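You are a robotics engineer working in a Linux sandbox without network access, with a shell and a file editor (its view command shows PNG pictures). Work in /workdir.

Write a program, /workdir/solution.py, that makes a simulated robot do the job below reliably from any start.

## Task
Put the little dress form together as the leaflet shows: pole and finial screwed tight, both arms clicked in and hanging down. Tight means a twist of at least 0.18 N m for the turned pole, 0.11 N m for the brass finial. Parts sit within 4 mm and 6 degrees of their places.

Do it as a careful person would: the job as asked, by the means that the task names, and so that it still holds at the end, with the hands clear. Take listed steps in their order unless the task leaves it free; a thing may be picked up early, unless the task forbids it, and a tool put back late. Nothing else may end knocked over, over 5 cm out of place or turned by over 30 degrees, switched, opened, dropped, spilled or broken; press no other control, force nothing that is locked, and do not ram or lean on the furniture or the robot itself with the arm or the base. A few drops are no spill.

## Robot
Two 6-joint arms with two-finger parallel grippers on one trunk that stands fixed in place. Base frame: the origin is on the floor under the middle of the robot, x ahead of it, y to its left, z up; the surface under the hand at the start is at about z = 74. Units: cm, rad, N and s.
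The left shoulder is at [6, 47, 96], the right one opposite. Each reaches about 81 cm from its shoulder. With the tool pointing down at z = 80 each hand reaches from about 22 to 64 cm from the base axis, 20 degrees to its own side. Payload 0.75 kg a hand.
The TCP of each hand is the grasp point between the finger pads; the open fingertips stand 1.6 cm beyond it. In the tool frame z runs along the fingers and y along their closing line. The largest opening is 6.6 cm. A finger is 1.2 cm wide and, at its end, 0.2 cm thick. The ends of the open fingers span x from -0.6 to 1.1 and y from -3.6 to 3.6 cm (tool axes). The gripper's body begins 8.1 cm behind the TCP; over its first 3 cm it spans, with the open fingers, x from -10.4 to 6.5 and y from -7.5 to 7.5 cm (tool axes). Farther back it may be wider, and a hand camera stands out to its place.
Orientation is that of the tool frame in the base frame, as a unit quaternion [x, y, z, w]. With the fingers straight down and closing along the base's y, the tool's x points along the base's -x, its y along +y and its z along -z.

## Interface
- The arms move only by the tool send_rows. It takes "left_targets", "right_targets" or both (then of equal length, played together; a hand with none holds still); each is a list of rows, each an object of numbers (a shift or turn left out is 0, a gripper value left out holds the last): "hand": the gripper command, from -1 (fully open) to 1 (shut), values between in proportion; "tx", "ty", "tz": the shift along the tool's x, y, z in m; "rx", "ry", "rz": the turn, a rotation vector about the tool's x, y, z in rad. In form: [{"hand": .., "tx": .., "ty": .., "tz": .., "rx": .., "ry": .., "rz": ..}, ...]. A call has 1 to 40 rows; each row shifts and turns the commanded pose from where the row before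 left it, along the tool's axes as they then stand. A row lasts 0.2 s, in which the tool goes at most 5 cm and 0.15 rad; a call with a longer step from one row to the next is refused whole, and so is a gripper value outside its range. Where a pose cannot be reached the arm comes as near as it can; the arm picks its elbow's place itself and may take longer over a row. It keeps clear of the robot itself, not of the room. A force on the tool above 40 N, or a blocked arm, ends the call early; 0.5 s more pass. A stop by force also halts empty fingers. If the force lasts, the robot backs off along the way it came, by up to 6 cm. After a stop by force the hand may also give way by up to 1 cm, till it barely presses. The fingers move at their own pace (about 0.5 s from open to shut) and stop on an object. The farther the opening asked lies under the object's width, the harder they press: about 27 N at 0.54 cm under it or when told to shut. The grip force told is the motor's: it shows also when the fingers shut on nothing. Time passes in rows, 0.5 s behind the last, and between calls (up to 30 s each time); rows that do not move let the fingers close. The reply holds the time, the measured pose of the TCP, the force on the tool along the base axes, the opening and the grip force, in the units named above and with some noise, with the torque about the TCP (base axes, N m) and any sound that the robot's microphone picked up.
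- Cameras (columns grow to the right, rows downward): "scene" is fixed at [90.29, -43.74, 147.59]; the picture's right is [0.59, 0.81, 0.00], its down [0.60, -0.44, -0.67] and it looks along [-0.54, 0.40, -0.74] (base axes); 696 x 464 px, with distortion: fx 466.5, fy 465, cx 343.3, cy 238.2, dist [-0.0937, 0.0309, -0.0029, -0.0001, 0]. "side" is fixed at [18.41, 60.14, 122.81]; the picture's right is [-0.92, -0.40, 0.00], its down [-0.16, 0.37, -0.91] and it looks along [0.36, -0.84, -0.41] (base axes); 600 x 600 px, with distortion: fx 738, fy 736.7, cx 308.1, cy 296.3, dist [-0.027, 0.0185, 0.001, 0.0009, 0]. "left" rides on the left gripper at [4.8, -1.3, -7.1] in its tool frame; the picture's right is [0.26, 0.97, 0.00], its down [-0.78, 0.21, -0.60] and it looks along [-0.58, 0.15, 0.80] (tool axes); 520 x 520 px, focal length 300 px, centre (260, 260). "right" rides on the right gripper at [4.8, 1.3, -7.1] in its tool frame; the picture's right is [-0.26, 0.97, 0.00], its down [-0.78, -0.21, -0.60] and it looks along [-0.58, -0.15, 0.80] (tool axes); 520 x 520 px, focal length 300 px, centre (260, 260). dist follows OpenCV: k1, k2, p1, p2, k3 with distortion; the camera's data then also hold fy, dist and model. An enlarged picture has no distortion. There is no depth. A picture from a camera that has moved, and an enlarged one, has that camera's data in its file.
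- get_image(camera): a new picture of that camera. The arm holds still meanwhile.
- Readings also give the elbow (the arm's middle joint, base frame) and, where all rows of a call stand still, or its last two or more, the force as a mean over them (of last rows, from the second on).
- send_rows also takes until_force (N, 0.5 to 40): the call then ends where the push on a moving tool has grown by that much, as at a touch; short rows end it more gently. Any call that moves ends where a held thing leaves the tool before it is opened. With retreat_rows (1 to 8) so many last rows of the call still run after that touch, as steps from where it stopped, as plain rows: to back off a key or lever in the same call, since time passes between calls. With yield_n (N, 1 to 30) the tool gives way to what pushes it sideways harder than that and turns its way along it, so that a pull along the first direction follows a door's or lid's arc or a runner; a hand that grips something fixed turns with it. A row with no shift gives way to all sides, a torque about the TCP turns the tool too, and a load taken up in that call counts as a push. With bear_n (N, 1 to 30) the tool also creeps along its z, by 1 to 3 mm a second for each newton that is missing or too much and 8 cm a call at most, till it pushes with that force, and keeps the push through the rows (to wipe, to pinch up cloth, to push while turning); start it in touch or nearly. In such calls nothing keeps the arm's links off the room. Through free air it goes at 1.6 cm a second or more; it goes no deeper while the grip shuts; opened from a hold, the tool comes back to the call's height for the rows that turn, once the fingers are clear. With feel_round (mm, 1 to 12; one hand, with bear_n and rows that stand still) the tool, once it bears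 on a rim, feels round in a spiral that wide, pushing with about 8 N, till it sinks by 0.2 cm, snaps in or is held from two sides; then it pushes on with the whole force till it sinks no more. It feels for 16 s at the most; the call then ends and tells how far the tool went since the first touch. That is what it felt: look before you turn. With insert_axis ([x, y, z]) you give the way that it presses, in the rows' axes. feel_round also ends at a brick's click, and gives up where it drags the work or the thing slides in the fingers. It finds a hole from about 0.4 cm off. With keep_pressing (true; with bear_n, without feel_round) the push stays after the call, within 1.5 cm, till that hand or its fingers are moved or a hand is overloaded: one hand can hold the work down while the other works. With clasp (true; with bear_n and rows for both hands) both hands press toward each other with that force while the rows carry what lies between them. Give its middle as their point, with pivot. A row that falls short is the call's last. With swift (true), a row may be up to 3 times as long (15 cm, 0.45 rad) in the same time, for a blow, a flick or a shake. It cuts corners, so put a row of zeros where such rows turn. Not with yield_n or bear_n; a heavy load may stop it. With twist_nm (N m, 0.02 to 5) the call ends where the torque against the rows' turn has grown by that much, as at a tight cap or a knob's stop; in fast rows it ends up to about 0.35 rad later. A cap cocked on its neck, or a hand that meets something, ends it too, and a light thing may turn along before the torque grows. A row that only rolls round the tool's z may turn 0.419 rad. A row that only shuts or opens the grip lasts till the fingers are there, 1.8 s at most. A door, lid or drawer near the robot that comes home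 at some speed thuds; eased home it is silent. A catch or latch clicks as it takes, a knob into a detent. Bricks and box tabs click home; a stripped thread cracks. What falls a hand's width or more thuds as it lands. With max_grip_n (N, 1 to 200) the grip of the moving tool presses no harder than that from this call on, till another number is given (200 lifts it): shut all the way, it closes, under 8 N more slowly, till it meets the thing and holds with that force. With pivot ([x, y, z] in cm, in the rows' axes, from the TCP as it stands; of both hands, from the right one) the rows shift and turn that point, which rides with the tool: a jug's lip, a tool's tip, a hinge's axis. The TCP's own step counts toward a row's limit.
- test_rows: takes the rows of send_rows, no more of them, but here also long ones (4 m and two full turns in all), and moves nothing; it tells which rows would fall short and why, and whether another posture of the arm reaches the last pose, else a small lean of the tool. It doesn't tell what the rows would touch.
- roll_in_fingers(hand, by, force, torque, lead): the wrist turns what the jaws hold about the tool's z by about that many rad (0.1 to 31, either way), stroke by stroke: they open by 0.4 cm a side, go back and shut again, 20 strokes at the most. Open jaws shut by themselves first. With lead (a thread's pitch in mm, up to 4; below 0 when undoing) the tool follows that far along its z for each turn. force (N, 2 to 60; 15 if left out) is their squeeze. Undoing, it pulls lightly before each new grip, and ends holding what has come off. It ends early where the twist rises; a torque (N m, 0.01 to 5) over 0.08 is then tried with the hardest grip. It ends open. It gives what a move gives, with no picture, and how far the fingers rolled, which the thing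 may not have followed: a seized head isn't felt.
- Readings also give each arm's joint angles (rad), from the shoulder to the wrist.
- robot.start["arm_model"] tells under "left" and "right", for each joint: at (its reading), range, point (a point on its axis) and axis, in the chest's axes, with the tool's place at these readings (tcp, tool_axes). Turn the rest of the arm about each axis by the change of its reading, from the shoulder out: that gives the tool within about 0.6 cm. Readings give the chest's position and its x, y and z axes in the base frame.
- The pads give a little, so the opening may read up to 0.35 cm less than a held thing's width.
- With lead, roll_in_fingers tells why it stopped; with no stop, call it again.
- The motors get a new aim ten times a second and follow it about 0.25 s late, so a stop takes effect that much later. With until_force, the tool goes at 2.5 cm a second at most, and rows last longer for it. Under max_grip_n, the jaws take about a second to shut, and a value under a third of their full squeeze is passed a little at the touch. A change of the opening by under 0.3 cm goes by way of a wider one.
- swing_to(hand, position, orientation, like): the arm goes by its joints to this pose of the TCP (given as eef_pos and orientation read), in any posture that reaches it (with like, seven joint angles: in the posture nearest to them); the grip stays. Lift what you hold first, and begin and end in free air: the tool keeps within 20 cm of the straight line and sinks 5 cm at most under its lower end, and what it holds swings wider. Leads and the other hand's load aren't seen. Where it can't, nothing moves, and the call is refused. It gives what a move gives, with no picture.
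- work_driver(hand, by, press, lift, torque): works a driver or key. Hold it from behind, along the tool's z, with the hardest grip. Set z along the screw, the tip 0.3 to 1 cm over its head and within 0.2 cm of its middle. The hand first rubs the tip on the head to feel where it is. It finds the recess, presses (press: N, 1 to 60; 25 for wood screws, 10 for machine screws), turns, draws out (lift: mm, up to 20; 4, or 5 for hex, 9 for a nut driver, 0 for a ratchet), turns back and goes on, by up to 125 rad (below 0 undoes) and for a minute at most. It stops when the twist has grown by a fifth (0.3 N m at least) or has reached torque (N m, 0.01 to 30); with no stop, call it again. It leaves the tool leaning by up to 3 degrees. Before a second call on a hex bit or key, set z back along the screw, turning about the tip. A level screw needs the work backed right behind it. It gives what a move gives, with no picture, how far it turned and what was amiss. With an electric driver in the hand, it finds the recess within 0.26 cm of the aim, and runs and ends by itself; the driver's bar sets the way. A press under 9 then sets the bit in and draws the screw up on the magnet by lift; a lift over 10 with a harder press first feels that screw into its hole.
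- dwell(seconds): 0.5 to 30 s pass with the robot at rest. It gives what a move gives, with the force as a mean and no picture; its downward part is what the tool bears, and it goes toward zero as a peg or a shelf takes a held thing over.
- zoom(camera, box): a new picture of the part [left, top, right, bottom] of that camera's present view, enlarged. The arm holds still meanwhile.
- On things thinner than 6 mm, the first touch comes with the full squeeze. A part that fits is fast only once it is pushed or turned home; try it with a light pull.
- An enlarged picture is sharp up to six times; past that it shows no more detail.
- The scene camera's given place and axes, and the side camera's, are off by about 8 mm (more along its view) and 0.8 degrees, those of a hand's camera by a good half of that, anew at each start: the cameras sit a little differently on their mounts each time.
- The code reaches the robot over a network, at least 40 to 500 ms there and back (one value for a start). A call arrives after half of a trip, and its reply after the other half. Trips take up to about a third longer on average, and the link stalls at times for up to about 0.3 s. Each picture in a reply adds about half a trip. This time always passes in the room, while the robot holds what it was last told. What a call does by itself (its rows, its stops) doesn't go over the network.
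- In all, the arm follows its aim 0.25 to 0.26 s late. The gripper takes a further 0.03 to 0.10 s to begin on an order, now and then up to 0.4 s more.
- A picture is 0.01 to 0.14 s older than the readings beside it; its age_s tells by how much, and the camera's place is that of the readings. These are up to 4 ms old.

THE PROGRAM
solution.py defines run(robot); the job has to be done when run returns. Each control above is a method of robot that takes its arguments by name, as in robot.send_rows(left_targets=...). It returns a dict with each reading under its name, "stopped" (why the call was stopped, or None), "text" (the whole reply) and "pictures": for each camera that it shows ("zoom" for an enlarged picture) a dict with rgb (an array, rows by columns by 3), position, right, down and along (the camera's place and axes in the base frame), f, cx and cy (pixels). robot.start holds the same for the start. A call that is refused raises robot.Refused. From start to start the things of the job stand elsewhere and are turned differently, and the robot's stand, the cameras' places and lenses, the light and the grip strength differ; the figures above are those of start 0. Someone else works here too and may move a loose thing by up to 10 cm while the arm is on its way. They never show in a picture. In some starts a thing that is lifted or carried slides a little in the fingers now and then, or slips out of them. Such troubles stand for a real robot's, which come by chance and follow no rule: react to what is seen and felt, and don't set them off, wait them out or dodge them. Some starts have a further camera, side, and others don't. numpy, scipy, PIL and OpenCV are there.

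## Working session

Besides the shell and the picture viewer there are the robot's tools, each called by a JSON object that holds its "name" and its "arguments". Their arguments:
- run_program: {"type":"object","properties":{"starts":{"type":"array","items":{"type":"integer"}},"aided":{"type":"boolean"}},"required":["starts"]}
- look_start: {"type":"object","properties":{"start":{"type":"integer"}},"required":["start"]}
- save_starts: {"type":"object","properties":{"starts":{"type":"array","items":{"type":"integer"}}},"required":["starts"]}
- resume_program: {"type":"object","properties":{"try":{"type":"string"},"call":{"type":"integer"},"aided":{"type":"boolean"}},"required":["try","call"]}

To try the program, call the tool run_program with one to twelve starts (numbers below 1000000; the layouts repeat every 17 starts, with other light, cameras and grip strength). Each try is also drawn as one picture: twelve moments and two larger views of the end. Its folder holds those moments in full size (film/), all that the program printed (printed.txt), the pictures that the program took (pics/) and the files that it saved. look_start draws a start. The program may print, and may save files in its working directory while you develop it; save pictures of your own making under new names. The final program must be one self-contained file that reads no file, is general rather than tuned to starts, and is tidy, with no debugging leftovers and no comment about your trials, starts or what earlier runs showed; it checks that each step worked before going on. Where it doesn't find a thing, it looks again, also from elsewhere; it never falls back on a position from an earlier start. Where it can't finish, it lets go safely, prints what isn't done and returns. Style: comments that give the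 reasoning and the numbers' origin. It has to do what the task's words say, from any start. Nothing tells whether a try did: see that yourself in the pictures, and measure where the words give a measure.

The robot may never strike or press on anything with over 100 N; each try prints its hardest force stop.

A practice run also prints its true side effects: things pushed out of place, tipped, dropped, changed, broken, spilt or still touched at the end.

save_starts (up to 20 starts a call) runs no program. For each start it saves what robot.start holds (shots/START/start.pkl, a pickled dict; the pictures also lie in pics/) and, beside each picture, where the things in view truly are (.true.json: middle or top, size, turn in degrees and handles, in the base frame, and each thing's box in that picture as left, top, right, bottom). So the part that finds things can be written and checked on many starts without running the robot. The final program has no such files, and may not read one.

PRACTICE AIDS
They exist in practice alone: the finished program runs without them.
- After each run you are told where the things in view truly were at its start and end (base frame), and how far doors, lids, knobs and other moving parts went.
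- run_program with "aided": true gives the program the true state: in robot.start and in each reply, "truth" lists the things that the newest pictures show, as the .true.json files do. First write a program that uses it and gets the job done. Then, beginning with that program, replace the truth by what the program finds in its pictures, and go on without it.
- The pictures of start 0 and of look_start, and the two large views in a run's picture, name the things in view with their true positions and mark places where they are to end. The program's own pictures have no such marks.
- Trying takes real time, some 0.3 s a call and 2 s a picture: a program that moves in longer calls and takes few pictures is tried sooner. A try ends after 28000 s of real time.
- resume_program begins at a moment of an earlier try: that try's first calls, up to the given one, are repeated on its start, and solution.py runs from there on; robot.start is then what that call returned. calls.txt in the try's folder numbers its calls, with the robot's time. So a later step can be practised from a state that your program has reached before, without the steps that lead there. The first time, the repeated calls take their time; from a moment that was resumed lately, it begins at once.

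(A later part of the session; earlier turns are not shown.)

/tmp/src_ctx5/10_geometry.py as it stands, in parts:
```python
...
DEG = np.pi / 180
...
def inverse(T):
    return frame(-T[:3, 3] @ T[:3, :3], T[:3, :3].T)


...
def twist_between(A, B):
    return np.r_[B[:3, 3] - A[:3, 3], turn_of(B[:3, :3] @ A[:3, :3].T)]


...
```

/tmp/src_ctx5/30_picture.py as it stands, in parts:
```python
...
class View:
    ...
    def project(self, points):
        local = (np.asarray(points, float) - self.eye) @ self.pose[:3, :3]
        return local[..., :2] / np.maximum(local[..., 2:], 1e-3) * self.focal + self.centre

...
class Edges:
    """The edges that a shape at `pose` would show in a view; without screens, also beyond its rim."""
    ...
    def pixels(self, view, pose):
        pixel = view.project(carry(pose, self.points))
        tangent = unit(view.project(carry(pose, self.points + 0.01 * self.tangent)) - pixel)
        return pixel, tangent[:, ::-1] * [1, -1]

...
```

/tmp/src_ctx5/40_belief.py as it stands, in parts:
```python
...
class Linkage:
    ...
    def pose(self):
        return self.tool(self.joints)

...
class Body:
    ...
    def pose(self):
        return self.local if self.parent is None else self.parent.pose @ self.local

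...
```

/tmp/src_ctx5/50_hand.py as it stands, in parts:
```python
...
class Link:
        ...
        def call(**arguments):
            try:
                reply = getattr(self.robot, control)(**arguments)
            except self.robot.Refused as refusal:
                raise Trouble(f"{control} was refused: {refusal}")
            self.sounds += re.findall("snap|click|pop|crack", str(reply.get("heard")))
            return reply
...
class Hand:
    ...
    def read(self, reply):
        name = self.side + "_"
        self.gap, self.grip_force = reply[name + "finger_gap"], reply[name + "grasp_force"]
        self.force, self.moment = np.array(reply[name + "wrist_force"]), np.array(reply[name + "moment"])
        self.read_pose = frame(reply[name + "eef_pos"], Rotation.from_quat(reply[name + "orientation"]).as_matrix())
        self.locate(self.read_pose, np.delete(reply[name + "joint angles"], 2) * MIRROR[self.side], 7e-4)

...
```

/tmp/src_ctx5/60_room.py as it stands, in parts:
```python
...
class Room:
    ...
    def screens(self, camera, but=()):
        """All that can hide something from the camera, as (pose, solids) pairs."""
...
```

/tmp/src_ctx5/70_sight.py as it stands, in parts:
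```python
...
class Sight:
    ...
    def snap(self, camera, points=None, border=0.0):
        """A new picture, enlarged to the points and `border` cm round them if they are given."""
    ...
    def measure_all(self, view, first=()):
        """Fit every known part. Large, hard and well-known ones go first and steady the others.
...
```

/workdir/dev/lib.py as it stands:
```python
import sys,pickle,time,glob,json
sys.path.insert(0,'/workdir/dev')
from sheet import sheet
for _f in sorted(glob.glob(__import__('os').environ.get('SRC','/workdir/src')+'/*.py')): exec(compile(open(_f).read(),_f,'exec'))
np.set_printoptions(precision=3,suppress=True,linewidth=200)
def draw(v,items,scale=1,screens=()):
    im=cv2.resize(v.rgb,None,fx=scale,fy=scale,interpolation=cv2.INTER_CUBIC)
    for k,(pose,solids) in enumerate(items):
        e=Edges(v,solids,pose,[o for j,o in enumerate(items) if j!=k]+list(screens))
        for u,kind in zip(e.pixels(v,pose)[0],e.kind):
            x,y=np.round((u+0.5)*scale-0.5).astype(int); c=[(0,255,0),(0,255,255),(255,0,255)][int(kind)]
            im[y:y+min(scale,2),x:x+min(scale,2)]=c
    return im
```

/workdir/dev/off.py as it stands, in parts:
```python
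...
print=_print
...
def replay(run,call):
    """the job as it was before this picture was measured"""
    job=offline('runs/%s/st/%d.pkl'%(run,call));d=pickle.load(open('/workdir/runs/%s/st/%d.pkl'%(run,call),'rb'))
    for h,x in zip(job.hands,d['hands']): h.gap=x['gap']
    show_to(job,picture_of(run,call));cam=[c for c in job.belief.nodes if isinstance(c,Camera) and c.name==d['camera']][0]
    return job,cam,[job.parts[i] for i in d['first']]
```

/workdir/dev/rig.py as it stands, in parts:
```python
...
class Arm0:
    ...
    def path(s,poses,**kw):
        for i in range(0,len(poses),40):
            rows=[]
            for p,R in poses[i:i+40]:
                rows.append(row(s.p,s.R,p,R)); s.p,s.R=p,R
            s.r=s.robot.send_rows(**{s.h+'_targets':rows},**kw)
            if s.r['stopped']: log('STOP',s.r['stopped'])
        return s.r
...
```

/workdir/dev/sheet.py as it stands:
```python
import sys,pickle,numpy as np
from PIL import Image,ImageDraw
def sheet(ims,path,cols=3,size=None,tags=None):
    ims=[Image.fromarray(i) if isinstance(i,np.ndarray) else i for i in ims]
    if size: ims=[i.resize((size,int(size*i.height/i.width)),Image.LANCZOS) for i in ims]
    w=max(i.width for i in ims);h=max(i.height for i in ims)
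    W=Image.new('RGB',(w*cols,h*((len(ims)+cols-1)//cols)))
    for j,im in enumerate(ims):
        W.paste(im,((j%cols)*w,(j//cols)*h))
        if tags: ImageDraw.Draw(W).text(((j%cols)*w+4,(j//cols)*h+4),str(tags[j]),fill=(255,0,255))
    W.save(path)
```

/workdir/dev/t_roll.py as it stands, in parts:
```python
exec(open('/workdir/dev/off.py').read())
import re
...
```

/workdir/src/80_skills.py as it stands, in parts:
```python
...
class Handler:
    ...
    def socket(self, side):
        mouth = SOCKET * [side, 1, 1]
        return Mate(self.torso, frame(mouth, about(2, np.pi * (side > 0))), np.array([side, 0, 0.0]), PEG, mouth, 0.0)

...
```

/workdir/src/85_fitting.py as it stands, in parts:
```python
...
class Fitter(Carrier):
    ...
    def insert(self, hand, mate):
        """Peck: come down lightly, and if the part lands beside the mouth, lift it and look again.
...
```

```bash
cd /workdir && awk '$1>=534 && $1<=660' runs/039_start52/log.txt | cut -c1-200
```

```text
534 CHECKPOINT 8 534 t 938.1
534 == STEP 8 8, the first padded arm t 938.1 real 1268 cpu 62
535 v535_scene f807 foot 1.01/5/0.5 d[0.1  0.19 0.  ], dish 0.85/0/0.6, torso 0.85/9/0.8 d[-0.06  0.01  0.09], finial 0.69/2/1.0, arm 0.78/0/1.0, arm 0.83/0/1.0
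536 v536_side f905 foot 1.01/1/0.5, dish 0.91/1/0.8, torso 0.97/1/0.6, pole 0.96/0/0.4, arm 0.77/0/1.0, arm 0.79/0/1.0
536 >> arrange padded arm  right cost 0.9 pitch 90 -> [ 36.   9. 100.] cpu 0.2
536 >> straddle left brass finial
537  r follow28 33.35 -38.09 110.60 F -2 -0 -1.3 q [ 0.28 -0.46  1.92  0.04  1.34 -0.02]
538  l follow12 35.12 13.98 111.71 F 1 -2 2.9 q [-0.84  0.35  0.91 -0.02  1.9  -0.02]
539 v539_left f808 foot 1.01/0/0.2, torso 0.86/11/0.7 d[ 0.06 -0.06 -0.18], finial 0.84/5/1.0 d[-0.11 -0.   -0.04], cap 0.98/4/0.5
540  l follow5 34.86 13.89 110.89 F 5 -5 3.2
541  l follow7 34.65 14.14 108.05 F 1 -1 -0.9
541 >> present left  
541 >> regrip left brass finial  
542  l grip1 34.61 14.19 108.07 F 0 -1 -1.3 gap 3.38 0.0
543  l roll7 34.61 14.11 108.08 F -0 -0 -1.8 Mz 0.05
544 v544_left f634 foot 1.01/0/0.2 d[ 0.11 -0.03  0.01], torso 0.96/7/0.7 d[-0.02 -0.03 -0.13], cap 0.94/1/0.5, finial 0.79/2/1.0
545  l follow5 34.75 13.95 108.15 F -1 1 -1.1
546  l follow5 34.71 13.88 107.99 F -1 1 0.3
547  l grip1 34.76 13.91 107.99 F -0 2 0.1 gap 2.38 16.1
548  l roll1 34.77 13.90 108.00 F 1 -1 2.0 Mz -0.02
549 v549_left f706 torso 0.94/14/0.7 d[-0.03 -0.06 -0.1 ], foot 1.00/2/0.3, cap 0.91/6/0.4, finial 0.76/3/0.5
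549 >> take padded arm right cost 0.9 pitch 90 -> [ 36.   9. 100.]
550  r follow39 52.25 -26.11 80.59 F 1 1 0.1 q [ 0.44  0.72  1.34 -0.05  1.08 -2.48]
551 v551_right f531 arm 0.93/2/1.0 d[ 0.02  0.03 -0.1 ]
552  r follow5 51.83 -25.31 80.90 F -2 -1 1.2
553  r grip1 51.96 -25.28 80.87 F 3 2 0.1 gap 4.19 0.1
554  r follow8 51.94 -25.52 77.59 F -4 -2 0.7
555 v555_right f466 arm 0.91/1/1.0
556  r feed 52.14 -25.57 77.06 F -1 -1 2.7
556      left [-0.09 -0.02  0.01]
557  r feed 52.06 -25.68 76.49 F 0 1 1.4
557      left [-0.01  0.06 -0.01]
558  r feed 52.12 -25.61 76.04 F -2 -2 2.0
558      left [-0.07 -0.02  0.09]
559  r feed 52.10 -25.61 75.89 F -1 1 4.0
559      left [-0.05 -0.03 -0.01]
560  r grip1 52.05 -25.61 75.84 F -2 1 4.3 gap 1.57 32.4
561  r follow7 51.77 -25.75 78.38 F -2 -1 -2.0
562 v562_right f402 SPIN 0.2, arm 0.95/6/0.8 d[-0.02  0.07  0.46]
562 >> present left  
564  r follow46 36.70 4.43 97.42 F 1 4 -0.7 q [ 1.38  0.85  1.22 -1.7   1.42 -1.13]
565 v565_left f553 foot 1.00/2/0.2, torso 0.95/1/0.5, cap 0.96/0/0.4, finial 0.80/1/0.9, arm 0.94/3/0.8 d[-0.42  0.02 -0.18]
566 v566_right f300 torso 0.86/2/0.1 d[ 0.11 -0.05  0.05], arm 0.91/6/0.8 d[0.19 0.01 0.18], torso 0.86/1/0.1
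566 >> plug left right 
567  r follow6 36.70 5.16 97.46 F 0 -1 0.0
568  r feed 36.20 5.91 97.44 F -2 -7 0.6
569 v569_left f600 foot 0.98/3/0.2, torso 0.96/0/0.5, cap 0.95/0/0.3, finial 0.83/0/0.5, arm 0.94/1/0.8 d[-0.05 -0.02 -0.13]
570 v570_right f368 torso 0.82/2/0.2, arm 0.91/2/0.8 d[0.04 0.01 0.09], torso 0.81/2/0.2 d[-0.02 -0.04 -0.09]
571  r feed 36.22 6.18 97.40 F -2 -8 1.2
572  r feed 36.24 6.29 97.40 F -1 -6 0.2
573  r feed 36.28 6.45 97.47 F -1 -8 1.3
574 v574_left f602 torso 0.96/0/0.5, foot 0.99/3/0.2, cap 0.95/0/0.3, finial 0.82/0/0.5, arm 0.95/0/0.8
575 v575_right f371 torso 0.73/1/0.2, arm 0.91/1/0.8, torso 0.73/2/0.2 d[-0.02 -0.02 -0.09]
576  r feed 36.26 6.56 97.42 F -1 -8 0.7
577  r feed 36.22 6.74 97.40 F -1 -8 0.5
578  r feed 36.21 6.93 97.37 F -1 -8 1.3
579  r feed 36.22 7.09 97.36 F -2 -9 1.3
580 v580_left f602 foot 0.99/3/0.2, torso 0.96/0/0.5, cap 0.91/0/0.3, finial 0.81/0/0.5, arm 0.96/0/0.8
581 v581_right f371 torso 0.81/2/0.1 d[-0.02 -0.03 -0.08], arm 0.89/1/0.8, torso 0.81/2/0.1 d[-0.03 -0.02 -0.1 ]
581 >> standing_out padded arm  0.70 aside 0.12 cpu 0.0
582  r feed 36.12 7.39 97.37 F -1 -8 1.3
583  r feed 36.12 7.46 97.37 F -2 -12 1.2
583 >> press left right 
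590 PRINT Step 8, the first padded arm: send_rows was refused: row 1 steps farther than a row can; nothing moved. ['add_arms', 'hang', 'plug', 'press', 'lean', 'call']
590 >> recover
590 >> free_hand right
592  r relax1 35.68 8.13 97.23 F -0 -24 1.5
593  r follow8 34.93 7.07 97.23 F 4 -8 -0.7
593 >> put_down padded arm right cost 1.3 pitch 0 -> [ 34. -17.  75.]
594  r follow39 30.83 -12.94 78.86 F -1 -1 -0.8 q [ 0.84  0.66  1.57  0.22  1.18 -1.  ]
595 v595_right f442 arm 0.64/10/0.8
596  r feed 32.41 -15.04 77.45 F -1 0 1.8
597  r feed 32.38 -14.88 76.81 F -4 -3 0.4
598  r feed 32.48 -14.74 76.28 F -2 -2 1.4
599  r feed 32.57 -14.52 76.04 F -2 -1 0.8
600  r feed 32.58 -14.50 75.99 F -2 -4 6.3
601  r relax1 32.59 -14.45 76.04 F -1 -0 0.7
601 >> let_go right    
602  r grip1 32.16 -14.26 76.36 F -4 -4 8.8 gap 3.65 0.2
603  r follow8 33.56 -14.24 80.63 F -2 -1 -1.7
604 v604_right f476 SPIN 0.2, arm 0.92/3/1.0 d[ 0.03  0.01 -0.18]
604    padded arm est [ 33.46 -10.66  74.8 ] est-true [ 0.06  0.14 -0.1 ] tilt est 88.3 true 90 yaw -95.0
604 >> free_hand left
606  l relax1 33.79 11.41 108.20 F -1 4 -3.0
607  l grip1 33.75 11.17 108.16 F 1 -1 1.2 gap 4.0 0.7
608  l follow8 32.63 10.16 113.27 F 0 0 -0.5
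608 >> look_round
610  l follow45 33.44 38.65 110.74 F 2 0 1.3 q [-0.29 -0.46  1.91 -0.02  1.34  0.01]
611  r follow26 33.27 -38.28 110.84 F 2 0 0.2 q [ 0.28 -0.47  1.91  0.02  1.34 -0.01]
612 v612_scene f807 foot 0.31/3/0.5 d[-0.06  0.09  0.  ], dish 0.39/2/0.6 d[ 0.03 -0.09 -0.  ], torso 0.28/1/0.9, finial 0.19/1/1.0, arm 0.79/0/1.0, arm 0.50/0/1.0
613 v613_side f905 foot 0.59/3/0.5 d[-0.1 -0.   0. ], dish 0.41/1/0.8, torso 0.65/33/0.6 d[-0.36  0.04  0.06], pole 0.65/8/0.4 d[-0.12  0.02  0.  ], arm 0.94/0/1.0, arm 0.94/1/1.0
614  l follow12 30.34 27.13 102.75 F 1 -1 0.7 q [-0.62 -0.19  1.9  -0.12  1.36  0.12]
614 >> aim left      True cpu 0.1
615 v615_left f300 foot 0.95/32/0.5 d[-0.01  0.73 -0.23], dish 0.81/1/0.5, torso 0.47/6/0.6
615 == STEP 8 8, the first padded arm t 1072.0 real 1452 cpu 68
616 v616_scene f807 foot 0.66/2/0.5, dish 0.44/6/0.7 d[-0.    0.09 -0.  ], torso 0.34/1/0.9, finial 0.27/0/1.0, arm 0.78/0/1.0, arm 0.46/0/1.0
617 v617_side f907 foot 0.68/4/0.5, dish 0.72/9/0.8, torso 0.72/9/0.6, pole 0.80/2/0.4, arm 0.96/0/1.0, arm 0.95/0/1.0
617 >> arrange padded arm  right cost 0.7 pitch 90 -> [ 36.   9. 100.] cpu 0.3
617 >> straddle left brass finial
618  l follow22 34.63 14.12 111.29 F 1 -1 0.1 q [-0.85  0.35  0.92 -0.01  1.91 -0.01]
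619 v619_left f796 foot 0.86/6/0.2 d[0.01 0.35 0.  ], torso 0.26/3/0.6 d[ 0.15 -0.06  0.02], finial 0.20/3/1.0 d[-0.01  0.16 -0.  ], cap 0.36/2/0.5 d[-0.06  0.11 -0.04]
619 v619_left f796 foot 0.87/0/0.2 d[ 0.01  0.36 -0.  ], SPIN -0.2, torso 0.85/2/0.8 d[ 0.12  0.47 -0.18], cap 0.99/1/0.5 d[-0.03  0.05  0.08], finial 0.86/0/1.0
620  l follow5 34.11 14.70 111.39 F 0 -1 -0.1
621  l follow8 34.24 14.61 107.87 F 4 -4 2.8
621 >> present left  
621 >> regrip left brass finial  
622  l grip1 34.24 14.62 107.87 F 3 -3 0.7 gap 3.37 0.2
623  l roll7 34.25 14.65 107.93 F 2 -3 1.4 Mz 0.06
624 v624_left f612 foot 1.01/1/0.2 d[-0.19  0.13  0.  ], torso 0.96/3/0.7 d[-0.18  0.14 -0.09], cap 0.91/1/0.4, finial 0.80/0/1.0
625  l follow5 34.15 14.97 107.96 F -1 2 -1.4
626  l follow5 34.39 14.82 107.96 F 1 -0 -0.8
627  l grip1 34.42 14.79 107.96 F 2 -3 2.9 gap 2.41 16.3
628  l roll1 34.34 14.84 107.95 F 0 -0 0.1 Mz -0.11
629 v629_left f681 foot 1.00/0/0.3, torso 0.94/5/0.7 d[-0.08  0.01 -0.09], cap 0.97/1/0.4, finial 0.88/0/0.5
629 >> take padded arm right cost 0.7 pitch 90 -> [ 36.   9. 100.]
630  r follow26 33.03 -14.42 80.77 F 0 0 0.5 q [ 0.9   0.5   1.75 -0.06  0.93 -0.65]
631 v631_right f524 arm 0.92/1/1.0
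632  r follow5 32.83 -14.16 80.78 F -2 -3 -0.5
633  r grip1 32.84 -14.15 80.77 F -1 -2 0.9 gap 4.16 0.0
634  r follow8 32.93 -14.11 77.57 F 0 0 0.6
635 v635_right f464 arm 0.93/0/1.0
636  r feed 32.76 -14.30 77.11 F 0 1 1.6
636      left [ 0.04  0.06 -0.07]
637  r feed 32.72 -14.38 76.34 F -1 0 1.7
637      left [0.05 0.11 0.1 ]
638  r feed 32.79 -14.27 76.24 F 1 -0 1.2
638      left [-0.04 -0.01 -0.15]
639  r feed 32.78 -14.27 75.80 F 1 0 2.4
639      left [-0.04 -0.01  0.04]
640  r grip1 32.74 -14.29 75.73 F 0 -2 3.2 gap 1.57 32.8
641  r follow7 32.71 -14.41 78.25 F 0 2 -2.3
642 v642_right f401 SPIN 0.2, arm 0.95/8/0.9 d[0.08 0.03 0.69]
642 >> present left  
642 >> regrip left brass finial  
643  l grip1 34.42 14.85 107.95 F 0 -1 -0.3 gap 3.38 0.0
644  l roll1 34.37 14.90 107.97 F -1 2 -1.6 Mz 0.03
645 v645_left f619 foot 1.01/0/0.1, torso 0.96/2/0.7 d[-0.02  0.03 -0.09], cap 0.92/1/0.6, finial 0.84/0/1.0
646  l follow5 34.35 14.91 108.03 F -0 1 -0.6
647  l follow5 34.15 14.82 107.79 F -0 0 0.0
648  l grip1 34.15 14.80 107.80 F -0 1 0.5 gap 2.39 16.2
649  l roll2 34.11 14.82 107.79 F -1 2 -0.3 Mz -0.03
650 v650_left f684 foot 1.01/0/0.3, torso 0.96/2/0.7, cap 0.94/1/0.4, finial 0.79/0/0.6, arm 0.97/1/0.3
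651  r follow40 42.70 9.45 97.60 F -0 -1 0.4 q [ 1.16  0.74  1.42 -2.35  0.82 -0.7 ]
652 v652_left f648 foot 0.98/0/0.1, torso 0.90/0/0.4, cap 0.96/0/0.2, finial 0.78/0/0.3, arm 0.94/1/0.7 d[-0.08 -0.19 -0.03]
653 v653_right f300 torso 0.86/0/0.1, arm 0.90/1/0.8, torso 0.84/2/0.1
653 >> plug left right 
654  r follow6 41.54 10.05 97.33 F 0 -2 1.2
655  r feed 41.00 10.47 97.31 F -1 -5 1.3
656 v656_left f712 foot 1.00/0/0.1, torso 0.94/0/0.4, cap 0.96/0/0.2, finial 0.75/0/0.2, arm 0.87/2/0.3 d[ 0.01  0.1  -0.08], arm 0.93/1/0.8
657 v657_right f361 torso 0.76/2/0.1, arm 0.92/1/0.8, torso 0.74/3/0.1
658  r feed 41.00 10.43 97.34 F -2 -5 0.7
659  r feed 40.72 10.55 97.32 F -1 -6 1.1
660  r feed 40.72 10.61 97.35 F -1 -3 0.3
```

```bash
cd /workdir && cat dev/pics.py; python3 dev/pics.py 039_start52 562 574 575 580 581 595
```

```text
"""python3 dev/pics.py RUN_DIR call call ... -> /tmp/s.png (overlays)"""
import sys,glob
sys.path.insert(0,'/workdir/dev')
from sheet import *
d=glob.glob('/workdir/runs/'+sys.argv[1]+'*')[0]
fs=[glob.glob('%s/v%03d_*.jpg'%(d,int(c)))[0] for c in sys.argv[2:]]
sheet([Image.open(f).convert('RGB') for f in fs],'/tmp/s.png',cols=min(3,len(fs)) if len(fs)!=4 else 2,size=440 if len(fs)>4 or len(fs)==3 else 520)
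```

View /tmp/s.png

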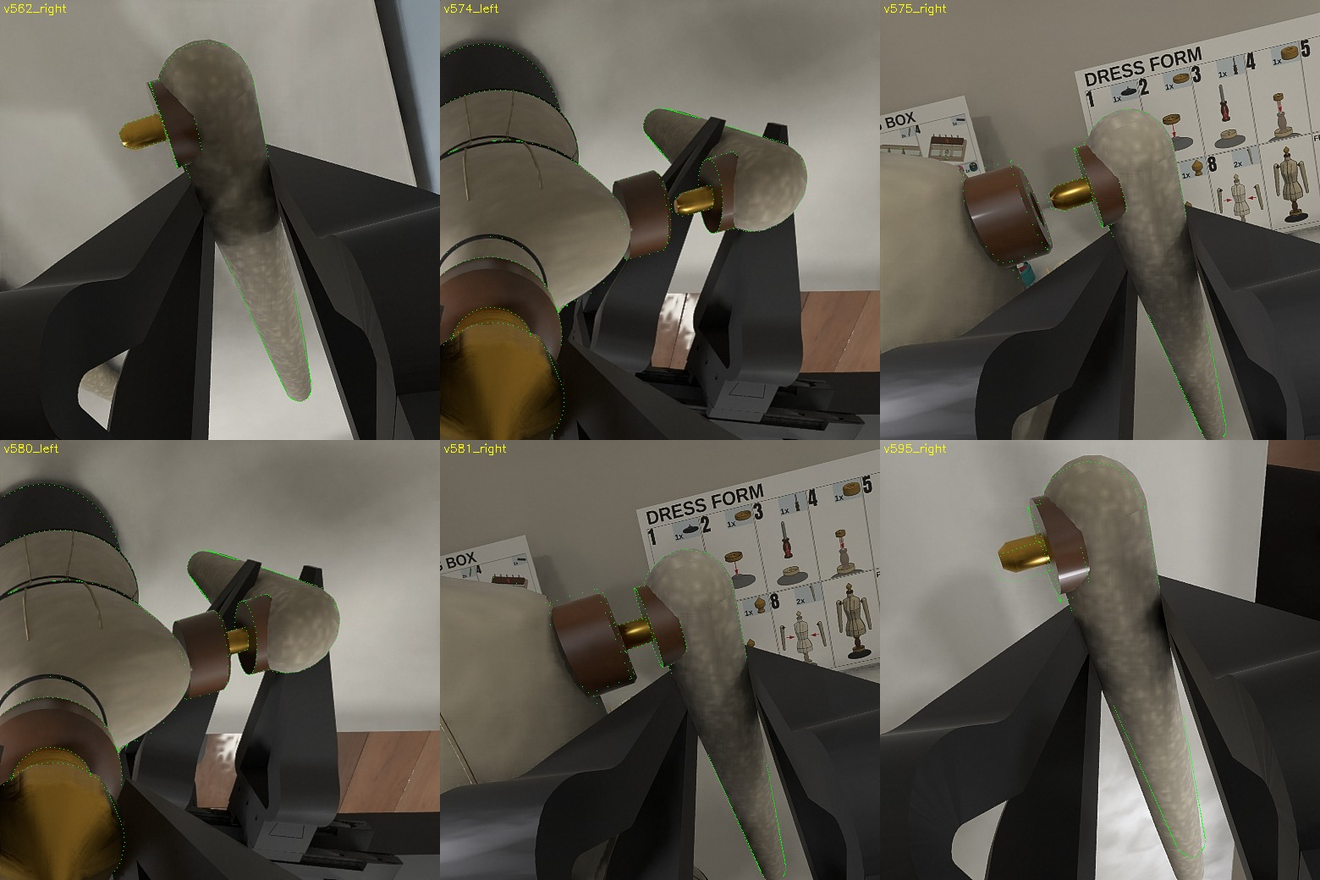

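```bash
cd /workdir && awk '$1>=660 && $1<=743' runs/039_start52/log.txt | cut -c1-170; echo; awk '$1>=936 && $1<=968' runs/039_start52/log.txt | cut -c1-170
```

```text
660  r feed 40.72 10.61 97.35 F -1 -3 0.3
661 v661_left f716 foot 1.00/0/0.1, torso 0.96/1/0.3, cap 0.96/0/0.2, finial 0.77/0/0.2, arm 0.93/1/0.3, arm 0.95/0/0.8 d[-0.   -0.02 -0.1 ]
662 v662_right f373 torso 0.81/1/0.1, arm 0.94/1/0.8, torso 0.80/2/0.1
663  r feed 40.69 10.63 97.33 F 0 -3 0.4
664  r feed 40.42 10.79 97.31 F -1 -5 1.3
665  r feed 40.40 10.78 97.27 F -1 -7 2.0
666  r feed 40.38 10.79 97.24 F 0 -4 1.6
667 v667_left f716 foot 0.96/0/0.1, torso 0.94/0/0.4, cap 0.96/0/0.2, arm 0.85/1/0.4, finial 0.80/0/0.2, arm 0.98/1/0.8
668 v668_right f378 torso 0.80/2/0.1 d[-0.01 -0.01 -0.09], arm 0.94/0/0.8, torso 0.80/2/0.1 d[-0.01 -0.01 -0.1 ]
668 >> standing_out padded arm  1.09 aside 0.22 cpu 0.0
669  r follow6 41.67 9.92 96.38 F 1 1 -1.5
670  r feed 40.86 10.59 97.27 F 1 0 -2.5
671 v671_left f712 foot 1.00/0/0.1, torso 0.95/0/0.4, cap 0.92/0/0.2, finial 0.76/0/0.2, arm 0.88/0/0.3, arm 0.95/0/0.8
672 v672_right f373 torso 0.78/2/0.1 d[-0.01 -0.02 -0.1 ], arm 0.94/0/0.8, torso 0.77/2/0.1 d[-0.01 -0.02 -0.1 ]
673  r feed 40.89 10.62 97.47 F 0 0 -2.4
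674  r feed 40.90 10.61 97.50 F 1 1 -3.4
675  r feed 40.67 10.66 97.52 F -1 -3 0.6
676 v676_left f716 foot 1.00/0/0.1, torso 0.94/0/0.3, cap 0.94/0/0.2, finial 0.80/0/0.2, arm 0.94/0/0.3, arm 0.94/0/0.8
677 v677_right f373 torso 0.80/2/0.1 d[-0.   -0.01 -0.09], arm 0.94/1/0.8, torso 0.81/2/0.1 d[-0.   -0.01 -0.09]
678  r feed 40.60 10.69 97.53 F -1 -3 0.4
679  r feed 40.42 10.79 97.55 F -1 -4 0.9
680  r feed 40.29 10.85 97.60 F -0 -4 -0.7
681  r feed 40.27 10.86 97.63 F -0 -3 0.0
682 v682_left f712 foot 1.00/0/0.1, torso 0.94/0/0.4, cap 0.95/0/0.2, arm 0.89/0/0.4, finial 0.76/0/0.2, arm 0.96/0/0.8
683 v683_right f376 torso 0.79/2/0.1 d[-0.   -0.01 -0.09], arm 0.94/0/0.7, torso 0.79/2/0.1 d[-0.   -0.01 -0.09]
683 >> standing_out padded arm  0.93 aside 0.24 cpu 0.0
684  r follow6 41.81 9.98 97.10 F 2 1 -1.3
685  r feed 40.94 10.57 97.55 F -0 -2 -1.9
686 v686_left f712 foot 1.00/0/0.1, torso 0.96/0/0.4, cap 0.96/0/0.2, finial 0.76/0/0.2, arm 0.89/0/0.3, arm 0.95/0/0.8
687 v687_right f365 torso 0.73/3/0.1 d[-0.03  0.01 -0.12], arm 0.94/0/0.8, torso 0.73/4/0.1 d[-0.03 -0.   -0.12]
688  r feed 41.00 10.50 97.59 F -1 -3 0.5
689  r feed 40.87 10.60 97.64 F -1 -2 -0.5
690  r feed 40.61 10.76 97.70 F -1 -4 0.2
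691 v691_left f716 foot 0.95/0/0.1, torso 0.95/0/0.3, cap 0.95/0/0.2, finial 0.81/0/0.3, arm 0.90/0/0.3, arm 0.94/0/0.8
692 v692_right f371 torso 0.82/2/0.1 d[ 0.01 -0.03 -0.1 ], arm 0.93/0/0.8, torso 0.83/2/0.1 d[ 0.01 -0.03 -0.09]
693  r feed 40.59 10.75 97.71 F -1 -5 0.9
694  r feed 40.40 10.83 97.69 F -1 -5 2.3
695  r feed 40.32 10.92 97.68 F -2 -7 0.7
696  r feed 40.30 10.89 97.65 F -1 -6 1.6
697 v697_left f716 foot 1.00/0/0.1, torso 0.94/0/0.3, cap 0.95/0/0.2, arm 0.90/0/0.4, finial 0.81/0/0.2, arm 0.97/0/0.8
698 v698_right f377 torso 0.76/3/0.1 d[-0.01 -0.01 -0.12], arm 0.94/0/0.7, torso 0.76/3/0.1 d[-0.01 -0.01 -0.12]
698 >> standing_out padded arm  0.97 aside 0.13 cpu 0.0
699  r follow6 41.56 10.14 96.93 F -0 1 -1.2
700  r feed 41.03 10.48 97.11 F 1 1 -2.6
701 v701_left f712 foot 1.00/0/0.1, torso 0.95/0/0.4, cap 0.93/0/0.2, finial 0.80/0/0.3, arm 0.91/0/0.3, arm 0.94/0/0.8
702 v702_right f376 torso 0.82/2/0.1 d[-0.03 -0.   -0.1 ], arm 0.93/0/0.8, torso 0.82/3/0.1 d[-0.03 -0.   -0.09]
703  r feed 41.03 10.50 97.33 F 2 1 -3.3
704  r feed 40.80 10.61 97.33 F 2 1 -3.3
705  r feed 40.55 10.74 97.39 F 0 -0 -2.7
706 v706_left f712 torso 0.94/1/0.4, foot 1.00/0/0.1, cap 0.91/0/0.2, finial 0.76/0/0.3, arm 0.90/0/0.4, arm 0.96/0/0.8
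707 v707_right f385 torso 0.77/3/0.1 d[ 0.   -0.02 -0.11], arm 0.92/0/0.7, torso 0.77/4/0.1 d[ 0.   -0.02 -0.11]
708  r feed 40.56 10.81 97.72 F -2 -5 0.0
709  r feed 40.57 10.79 97.73 F -1 -5 0.6
710  r feed 40.33 10.88 97.66 F -2 -6 0.6
711  r feed 40.30 10.86 97.70 F 0 -4 0.1
712 v712_left f712 foot 1.00/0/0.1, torso 0.95/0/0.4, cap 0.94/0/0.2, arm 0.86/0/0.4, finial 0.77/0/0.3, arm 0.96/0/0.8
713 v713_right f379 torso 0.83/2/0.1 d[-0.01 -0.02 -0.1 ], arm 0.95/0/0.7, torso 0.83/2/0.1 d[-0.01 -0.02 -0.1 ]
713 >> standing_out padded arm  1.02 aside 0.27 cpu 0.0
714  r follow6 41.76 10.02 96.86 F -0 -0 -1.4
715  r feed 41.00 10.60 97.39 F -0 2 -2.9
716 v716_left f712 foot 1.00/0/0.1, torso 0.93/0/0.4, cap 0.94/0/0.2, finial 0.80/0/0.2, arm 0.87/0/0.3, arm 0.94/0/0.8
717 v717_right f367 torso 0.84/2/0.1 d[-0.03 -0.01 -0.1 ], arm 0.94/1/0.8, torso 0.83/4/0.1 d[-0.04 -0.01 -0.11]
718  r feed 41.06 10.55 97.65 F 1 -1 -3.0
719  r feed 40.70 10.69 97.66 F -1 -4 0.2
720  r feed 40.61 10.70 97.71 F -1 -5 1.0
721 v721_left f712 torso 0.94/0/0.4, foot 1.00/0/0.1, cap 0.93/0/0.2, finial 0.82/0/0.2, arm 0.86/0/0.3, arm 0.96/0/0.8
722 v722_right f372 torso 0.75/4/0.1 d[-0.01 -0.02 -0.12], arm 0.93/0/0.8, torso 0.75/5/0.1 d[-0.01 -0.02 -0.12]
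723  r feed 40.61 10.74 97.72 F -2 -6 0.5
724  r feed 40.59 10.78 97.71 F -2 -5 0.8
725  r feed 40.35 10.92 97.70 F -2 -8 1.1
726  r feed 40.38 10.92 97.69 F -2 -8 1.3
727 v727_left f712 foot 1.00/0/0.1, torso 0.93/0/0.4, cap 0.94/0/0.2, arm 0.92/0/0.4, finial 0.76/0/0.3, arm 0.97/0/0.8
728 v728_right f376 torso 0.80/5/0.1 d[-0.03 -0.   -0.14], arm 0.95/0/0.8, torso 0.80/6/0.1 d[-0.03  0.   -0.14]
728 >> standing_out padded arm  0.98 aside 0.21 cpu 0.0
729  r follow6 41.69 10.20 96.99 F 1 2 -2.6
730  r feed 41.12 10.50 97.26 F 1 -0 -4.1
731 v731_left f712 torso 0.93/0/0.4, foot 1.00/0/0.1, cap 0.95/0/0.2, finial 0.73/0/0.2, arm 0.86/0/0.3, arm 0.89/2/0.8 d[ 0.04 -0.03  0.12]
732 v732_right f370 torso 0.85/3/0.1 d[-0.01 -0.04 -0.12], arm 0.92/7/0.8 d[-0.03 -0.01 -0.1 ], torso 0.82/2/0.1 d[ 0.02 -0.04 -0.09]
733  r feed 40.97 10.65 97.42 F 0 0 -3.0
734  r feed 40.80 10.73 97.38 F 1 0 -3.1
735  r feed 40.70 10.82 97.72 F -1 -5 0.0
736 v736_left f712 torso 0.94/0/0.4, foot 1.00/0/0.1, cap 0.93/0/0.2, finial 0.77/0/0.3, arm 0.92/0/0.3, arm 0.96/1/0.8
737 v737_right f365 torso 0.81/2/0.1 d[ 0.02 -0.04 -0.08], arm 0.94/1/0.8, torso 0.78/3/0.1 d[ 0.01 -0.03 -0.1 ]
738  r feed 40.68 10.80 97.74 F -1 -6 -0.7
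739  r feed 40.61 10.80 97.73 F -1 -6 1.2
740  r feed 40.48 10.94 97.69 F -1 -4 0.2
741  r feed 40.45 10.90 97.66 F -1 -6 2.2
742 v742_left f712 foot 1.00/0/0.1, torso 0.94/0/0.4, cap 0.96/0/0.2, arm 0.90/0/0.4, finial 0.78/0/0.3, arm 0.97/1/0.8
743 v743_right f379 torso 0.83/1/0.1, arm 0.94/2/0.7, torso 0.82/3/0.1 d[-0.02 -0.   -0.09]
743 >> standing_out padded arm  1.00 aside 0.23 cpu 0.0
743 PRINT Step 8, the first padded arm: the padded arm does not click in. ['finish', 'work', 'f', 'add_arms', 'hang', 'plug']
743 >> recover
743 >> free_hand right

936  r feed 32.44 -14.51 75.88 F 0 -0 1.8
936      left [ 0.03 -0.01 -0.05]
937  r grip1 32.43 -14.52 75.83 F 1 -2 3.5 gap 1.78 33.2
938  r follow8 32.36 -14.62 78.49 F 2 2 -1.4
939 v939_right f402 arm 0.99/0/0.9
939 >> present left  
941  r follow45 36.01 4.82 97.69 F -1 2 0.5 q [ 1.35  0.68  1.52 -1.91  1.18 -0.95]
942 v942_left f559 foot 1.00/0/0.2, torso 0.95/2/0.5 d[ 0.02  0.13 -0.04], cap 0.97/0/0.4, finial 0.84/0/0.8, arm 0.93/1/0.9 d[-0.14 -0.08 -0.09]
943 v943_right f437 torso 0.90/2/0.2 d[-0.08 -0.01 -0.11], arm 0.96/4/0.5 d[0.09 0.04 0.15]
943 >> plug left right 
944  r follow6 35.77 6.02 97.27 F -0 -2 0.4
945  r feed 35.64 6.65 97.28 F -0 -6 1.5
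946 v946_left f607 torso 0.94/0/0.5, foot 0.96/0/0.2, cap 0.97/0/0.3, finial 0.79/0/0.6, arm 0.95/0/0.9
947 v947_right f436 torso 0.88/1/0.2, arm 0.98/1/0.5
948  r feed 35.69 6.76 97.39 F -0 -6 0.6
949  r feed 35.49 7.00 97.46 F -2 -5 0.4
950  r feed 35.55 7.16 97.43 F -0 -6 0.2
951 v951_left f607 torso 0.96/1/0.5, foot 0.99/0/0.2, cap 0.96/0/0.3, finial 0.81/0/0.6, arm 0.95/0/0.9
952 v952_right f438 torso 0.81/1/0.2, arm 0.98/2/0.5
953  r feed 35.53 7.32 97.34 F -0 -6 1.1
954  r feed 35.42 7.49 97.31 F -0 -6 1.5
955  r feed 35.37 7.74 97.26 F -1 -5 0.4
956  r feed 35.33 7.85 97.30 F -1 -6 1.8
957 v957_left f607 foot 1.00/0/0.2, torso 0.97/0/0.5, cap 0.97/0/0.3, finial 0.79/0/0.6, arm 0.96/1/0.8
958 v958_right f432 torso 0.86/1/0.2, arm 0.99/1/0.5
958 >> standing_out padded arm  0.66 aside 0.11 cpu 0.0
959  r feed 35.25 8.15 97.39 F -1 -7 1.5
960  r feed 35.22 8.32 97.38 F -0 -7 1.2
960 >> press left right 
961 TEXT send_rows heard: snap [('heard', 'snap')]
961 >> let_go right linen torso   
962  r grip1 35.03 8.54 97.37 F 1 -6 1.7 gap 3.13 0.1
963  r follow8 29.99 7.60 96.73 F -0 4 -2.0
963 >> confirm right padded arm 
964 v964_right f398 torso 0.88/3/0.4 d[0.08 0.13 0.01], arm 0.92/1/0.9
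964 >> standing_out padded arm  0.05 aside 0.01 cpu 0.0
964    padded arm est [35.79  9.04 93.56] est-true [0.09 0.24 0.06] tilt est 0.4 true 90 yaw 14.0
965  l grip1 34.28 14.89 108.09 F -3 4 -2.5 gap 4.0 0.1
966  l follow8 34.13 14.92 113.19 F -2 1 -2.6
967 CHECKPOINT 9 967 t 1529.3
967 == STEP 9 8, the second padded arm t 1529.3 real 2296 cpu 99
967 >> standing_out padded arm  0.05 aside 0.01 cpu 0.0
968 v968_scene f807 foot 1.00/9/0.5 d[0.06 0.17 0.  ], dish 0.85/1/0.6, torso 0.84/3/0.9, finial 0.74/1/1.0, arm 0.82/0/1.0, arm 0.94/3/0.8
```

```bash
cd /workdir && cat > dev/crop.py <<'EOF'
"""python3 dev/crop.py RUN call... : enlarged crops round the peg -> /tmp/s.png"""
import sys
exec(open('/workdir/dev/off.py').read())
sys.path.insert(0,'/workdir/dev')
from sheet import *
run=sys.argv[1];ims=[]
for c in map(int,sys.argv[2:]):
    job,cam,first=replay(run,c)
    view=job.sight.snap(cam);job.sight.measure_all(view,first);view.pose=cam.pose
    part=first[0];u=view.project(part.pose[:3,3]+(part.pose[:3,0]*.6 if part in job.arms else 0));r=int(2.2*view.focal/np.linalg.norm(part.pose[:3,3]-view.eye));k=440/(2*r)
    M=np.array([[k,0,220-k*u[0]],[0,k,220-k*u[1]]]);im=cv2.warpAffine(view.rgb,M,(440,440),flags=cv2.INTER_CUBIC)
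    for p in job.parts:
        if p.known and (p.centre-view.eye)@view.pose[:3,2]>2:
            e=Edges(view,p.solids,p.pose,job.room.screens(cam,[p]))
            if len(e.points):
                for v in e.pixels(view,p.pose)[0]@M[:,:2].T+M[:,2]: cv2.circle(im,(int(round(v[0])),int(round(v[1]))),1,(0,255,0),-1)
    note=''
    if part in job.arms:
        m=job.socket(np.sign((inverse(job.torso.pose)@part.pose)[0,3]));t=twist_between(m.seat,inverse(job.torso.pose)@part.pose)
        note='%s %s'%(t[:3].round(2),(t[3:]/DEG).round(1))
    cv2.putText(im,'%d %s'%(c,note),(4,14),0,0.42,(255,255,0),1);ims.append(Image.fromarray(im));print(c,cam.name,note)
sheet(ims,'/tmp/s.png',cols=min(3,len(ims)) if len(ims)!=4 else 2,size=440)
EOF
OMP_NUM_THREADS=1 python3 dev/crop.py 039_start52 580 581 682 683 957 958
```

```text
v580_left f602 foot 0.99/3/0.2, torso 0.96/0/0.5, cap 0.91/0/0.3, finial 0.81/0/0.5, arm 0.96/0/0.8
580 left [ 0.71  0.11 -0.08] [ 0.  0. -0.]
v581_right f371 torso 0.81/2/0.1 d[-0.02 -0.03 -0.09], arm 0.89/1/0.8, torso 0.81/2/0.1 d[-0.03 -0.02 -0.1 ]
581 right [ 0.71  0.03 -0.12] [-0.1 -0.  -0.2]
v682_left f712 foot 1.00/0/0.1, torso 0.94/0/0.4, cap 0.95/0/0.2, arm 0.89/0/0.4, finial 0.76/0/0.2, arm 0.96/0/0.8
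682 left [ 0.94 -0.06  0.27] [ 0.4 -0.1 -0.2]
v683_right f376 torso 0.80/2/0.1 d[-0.   -0.01 -0.09], arm 0.94/0/0.7, torso 0.79/2/0.1 d[-0.   -0.01 -0.09]
683 right [ 0.93 -0.12  0.21] [ 0.3 -0.2 -0.3]
v957_left f607 foot 1.00/0/0.2, torso 0.97/0/0.5, cap 0.97/0/0.3, finial 0.79/0/0.6, arm 0.96/1/0.8
957 left [ 0.65  0.01 -0.07] [ 0.  -0.2  0. ]
v958_right f432 torso 0.86/1/0.2, arm 0.99/1/0.5
958 right [ 0.66 -0.04 -0.1 ] [-0.1 -0.2 -0. ]
```

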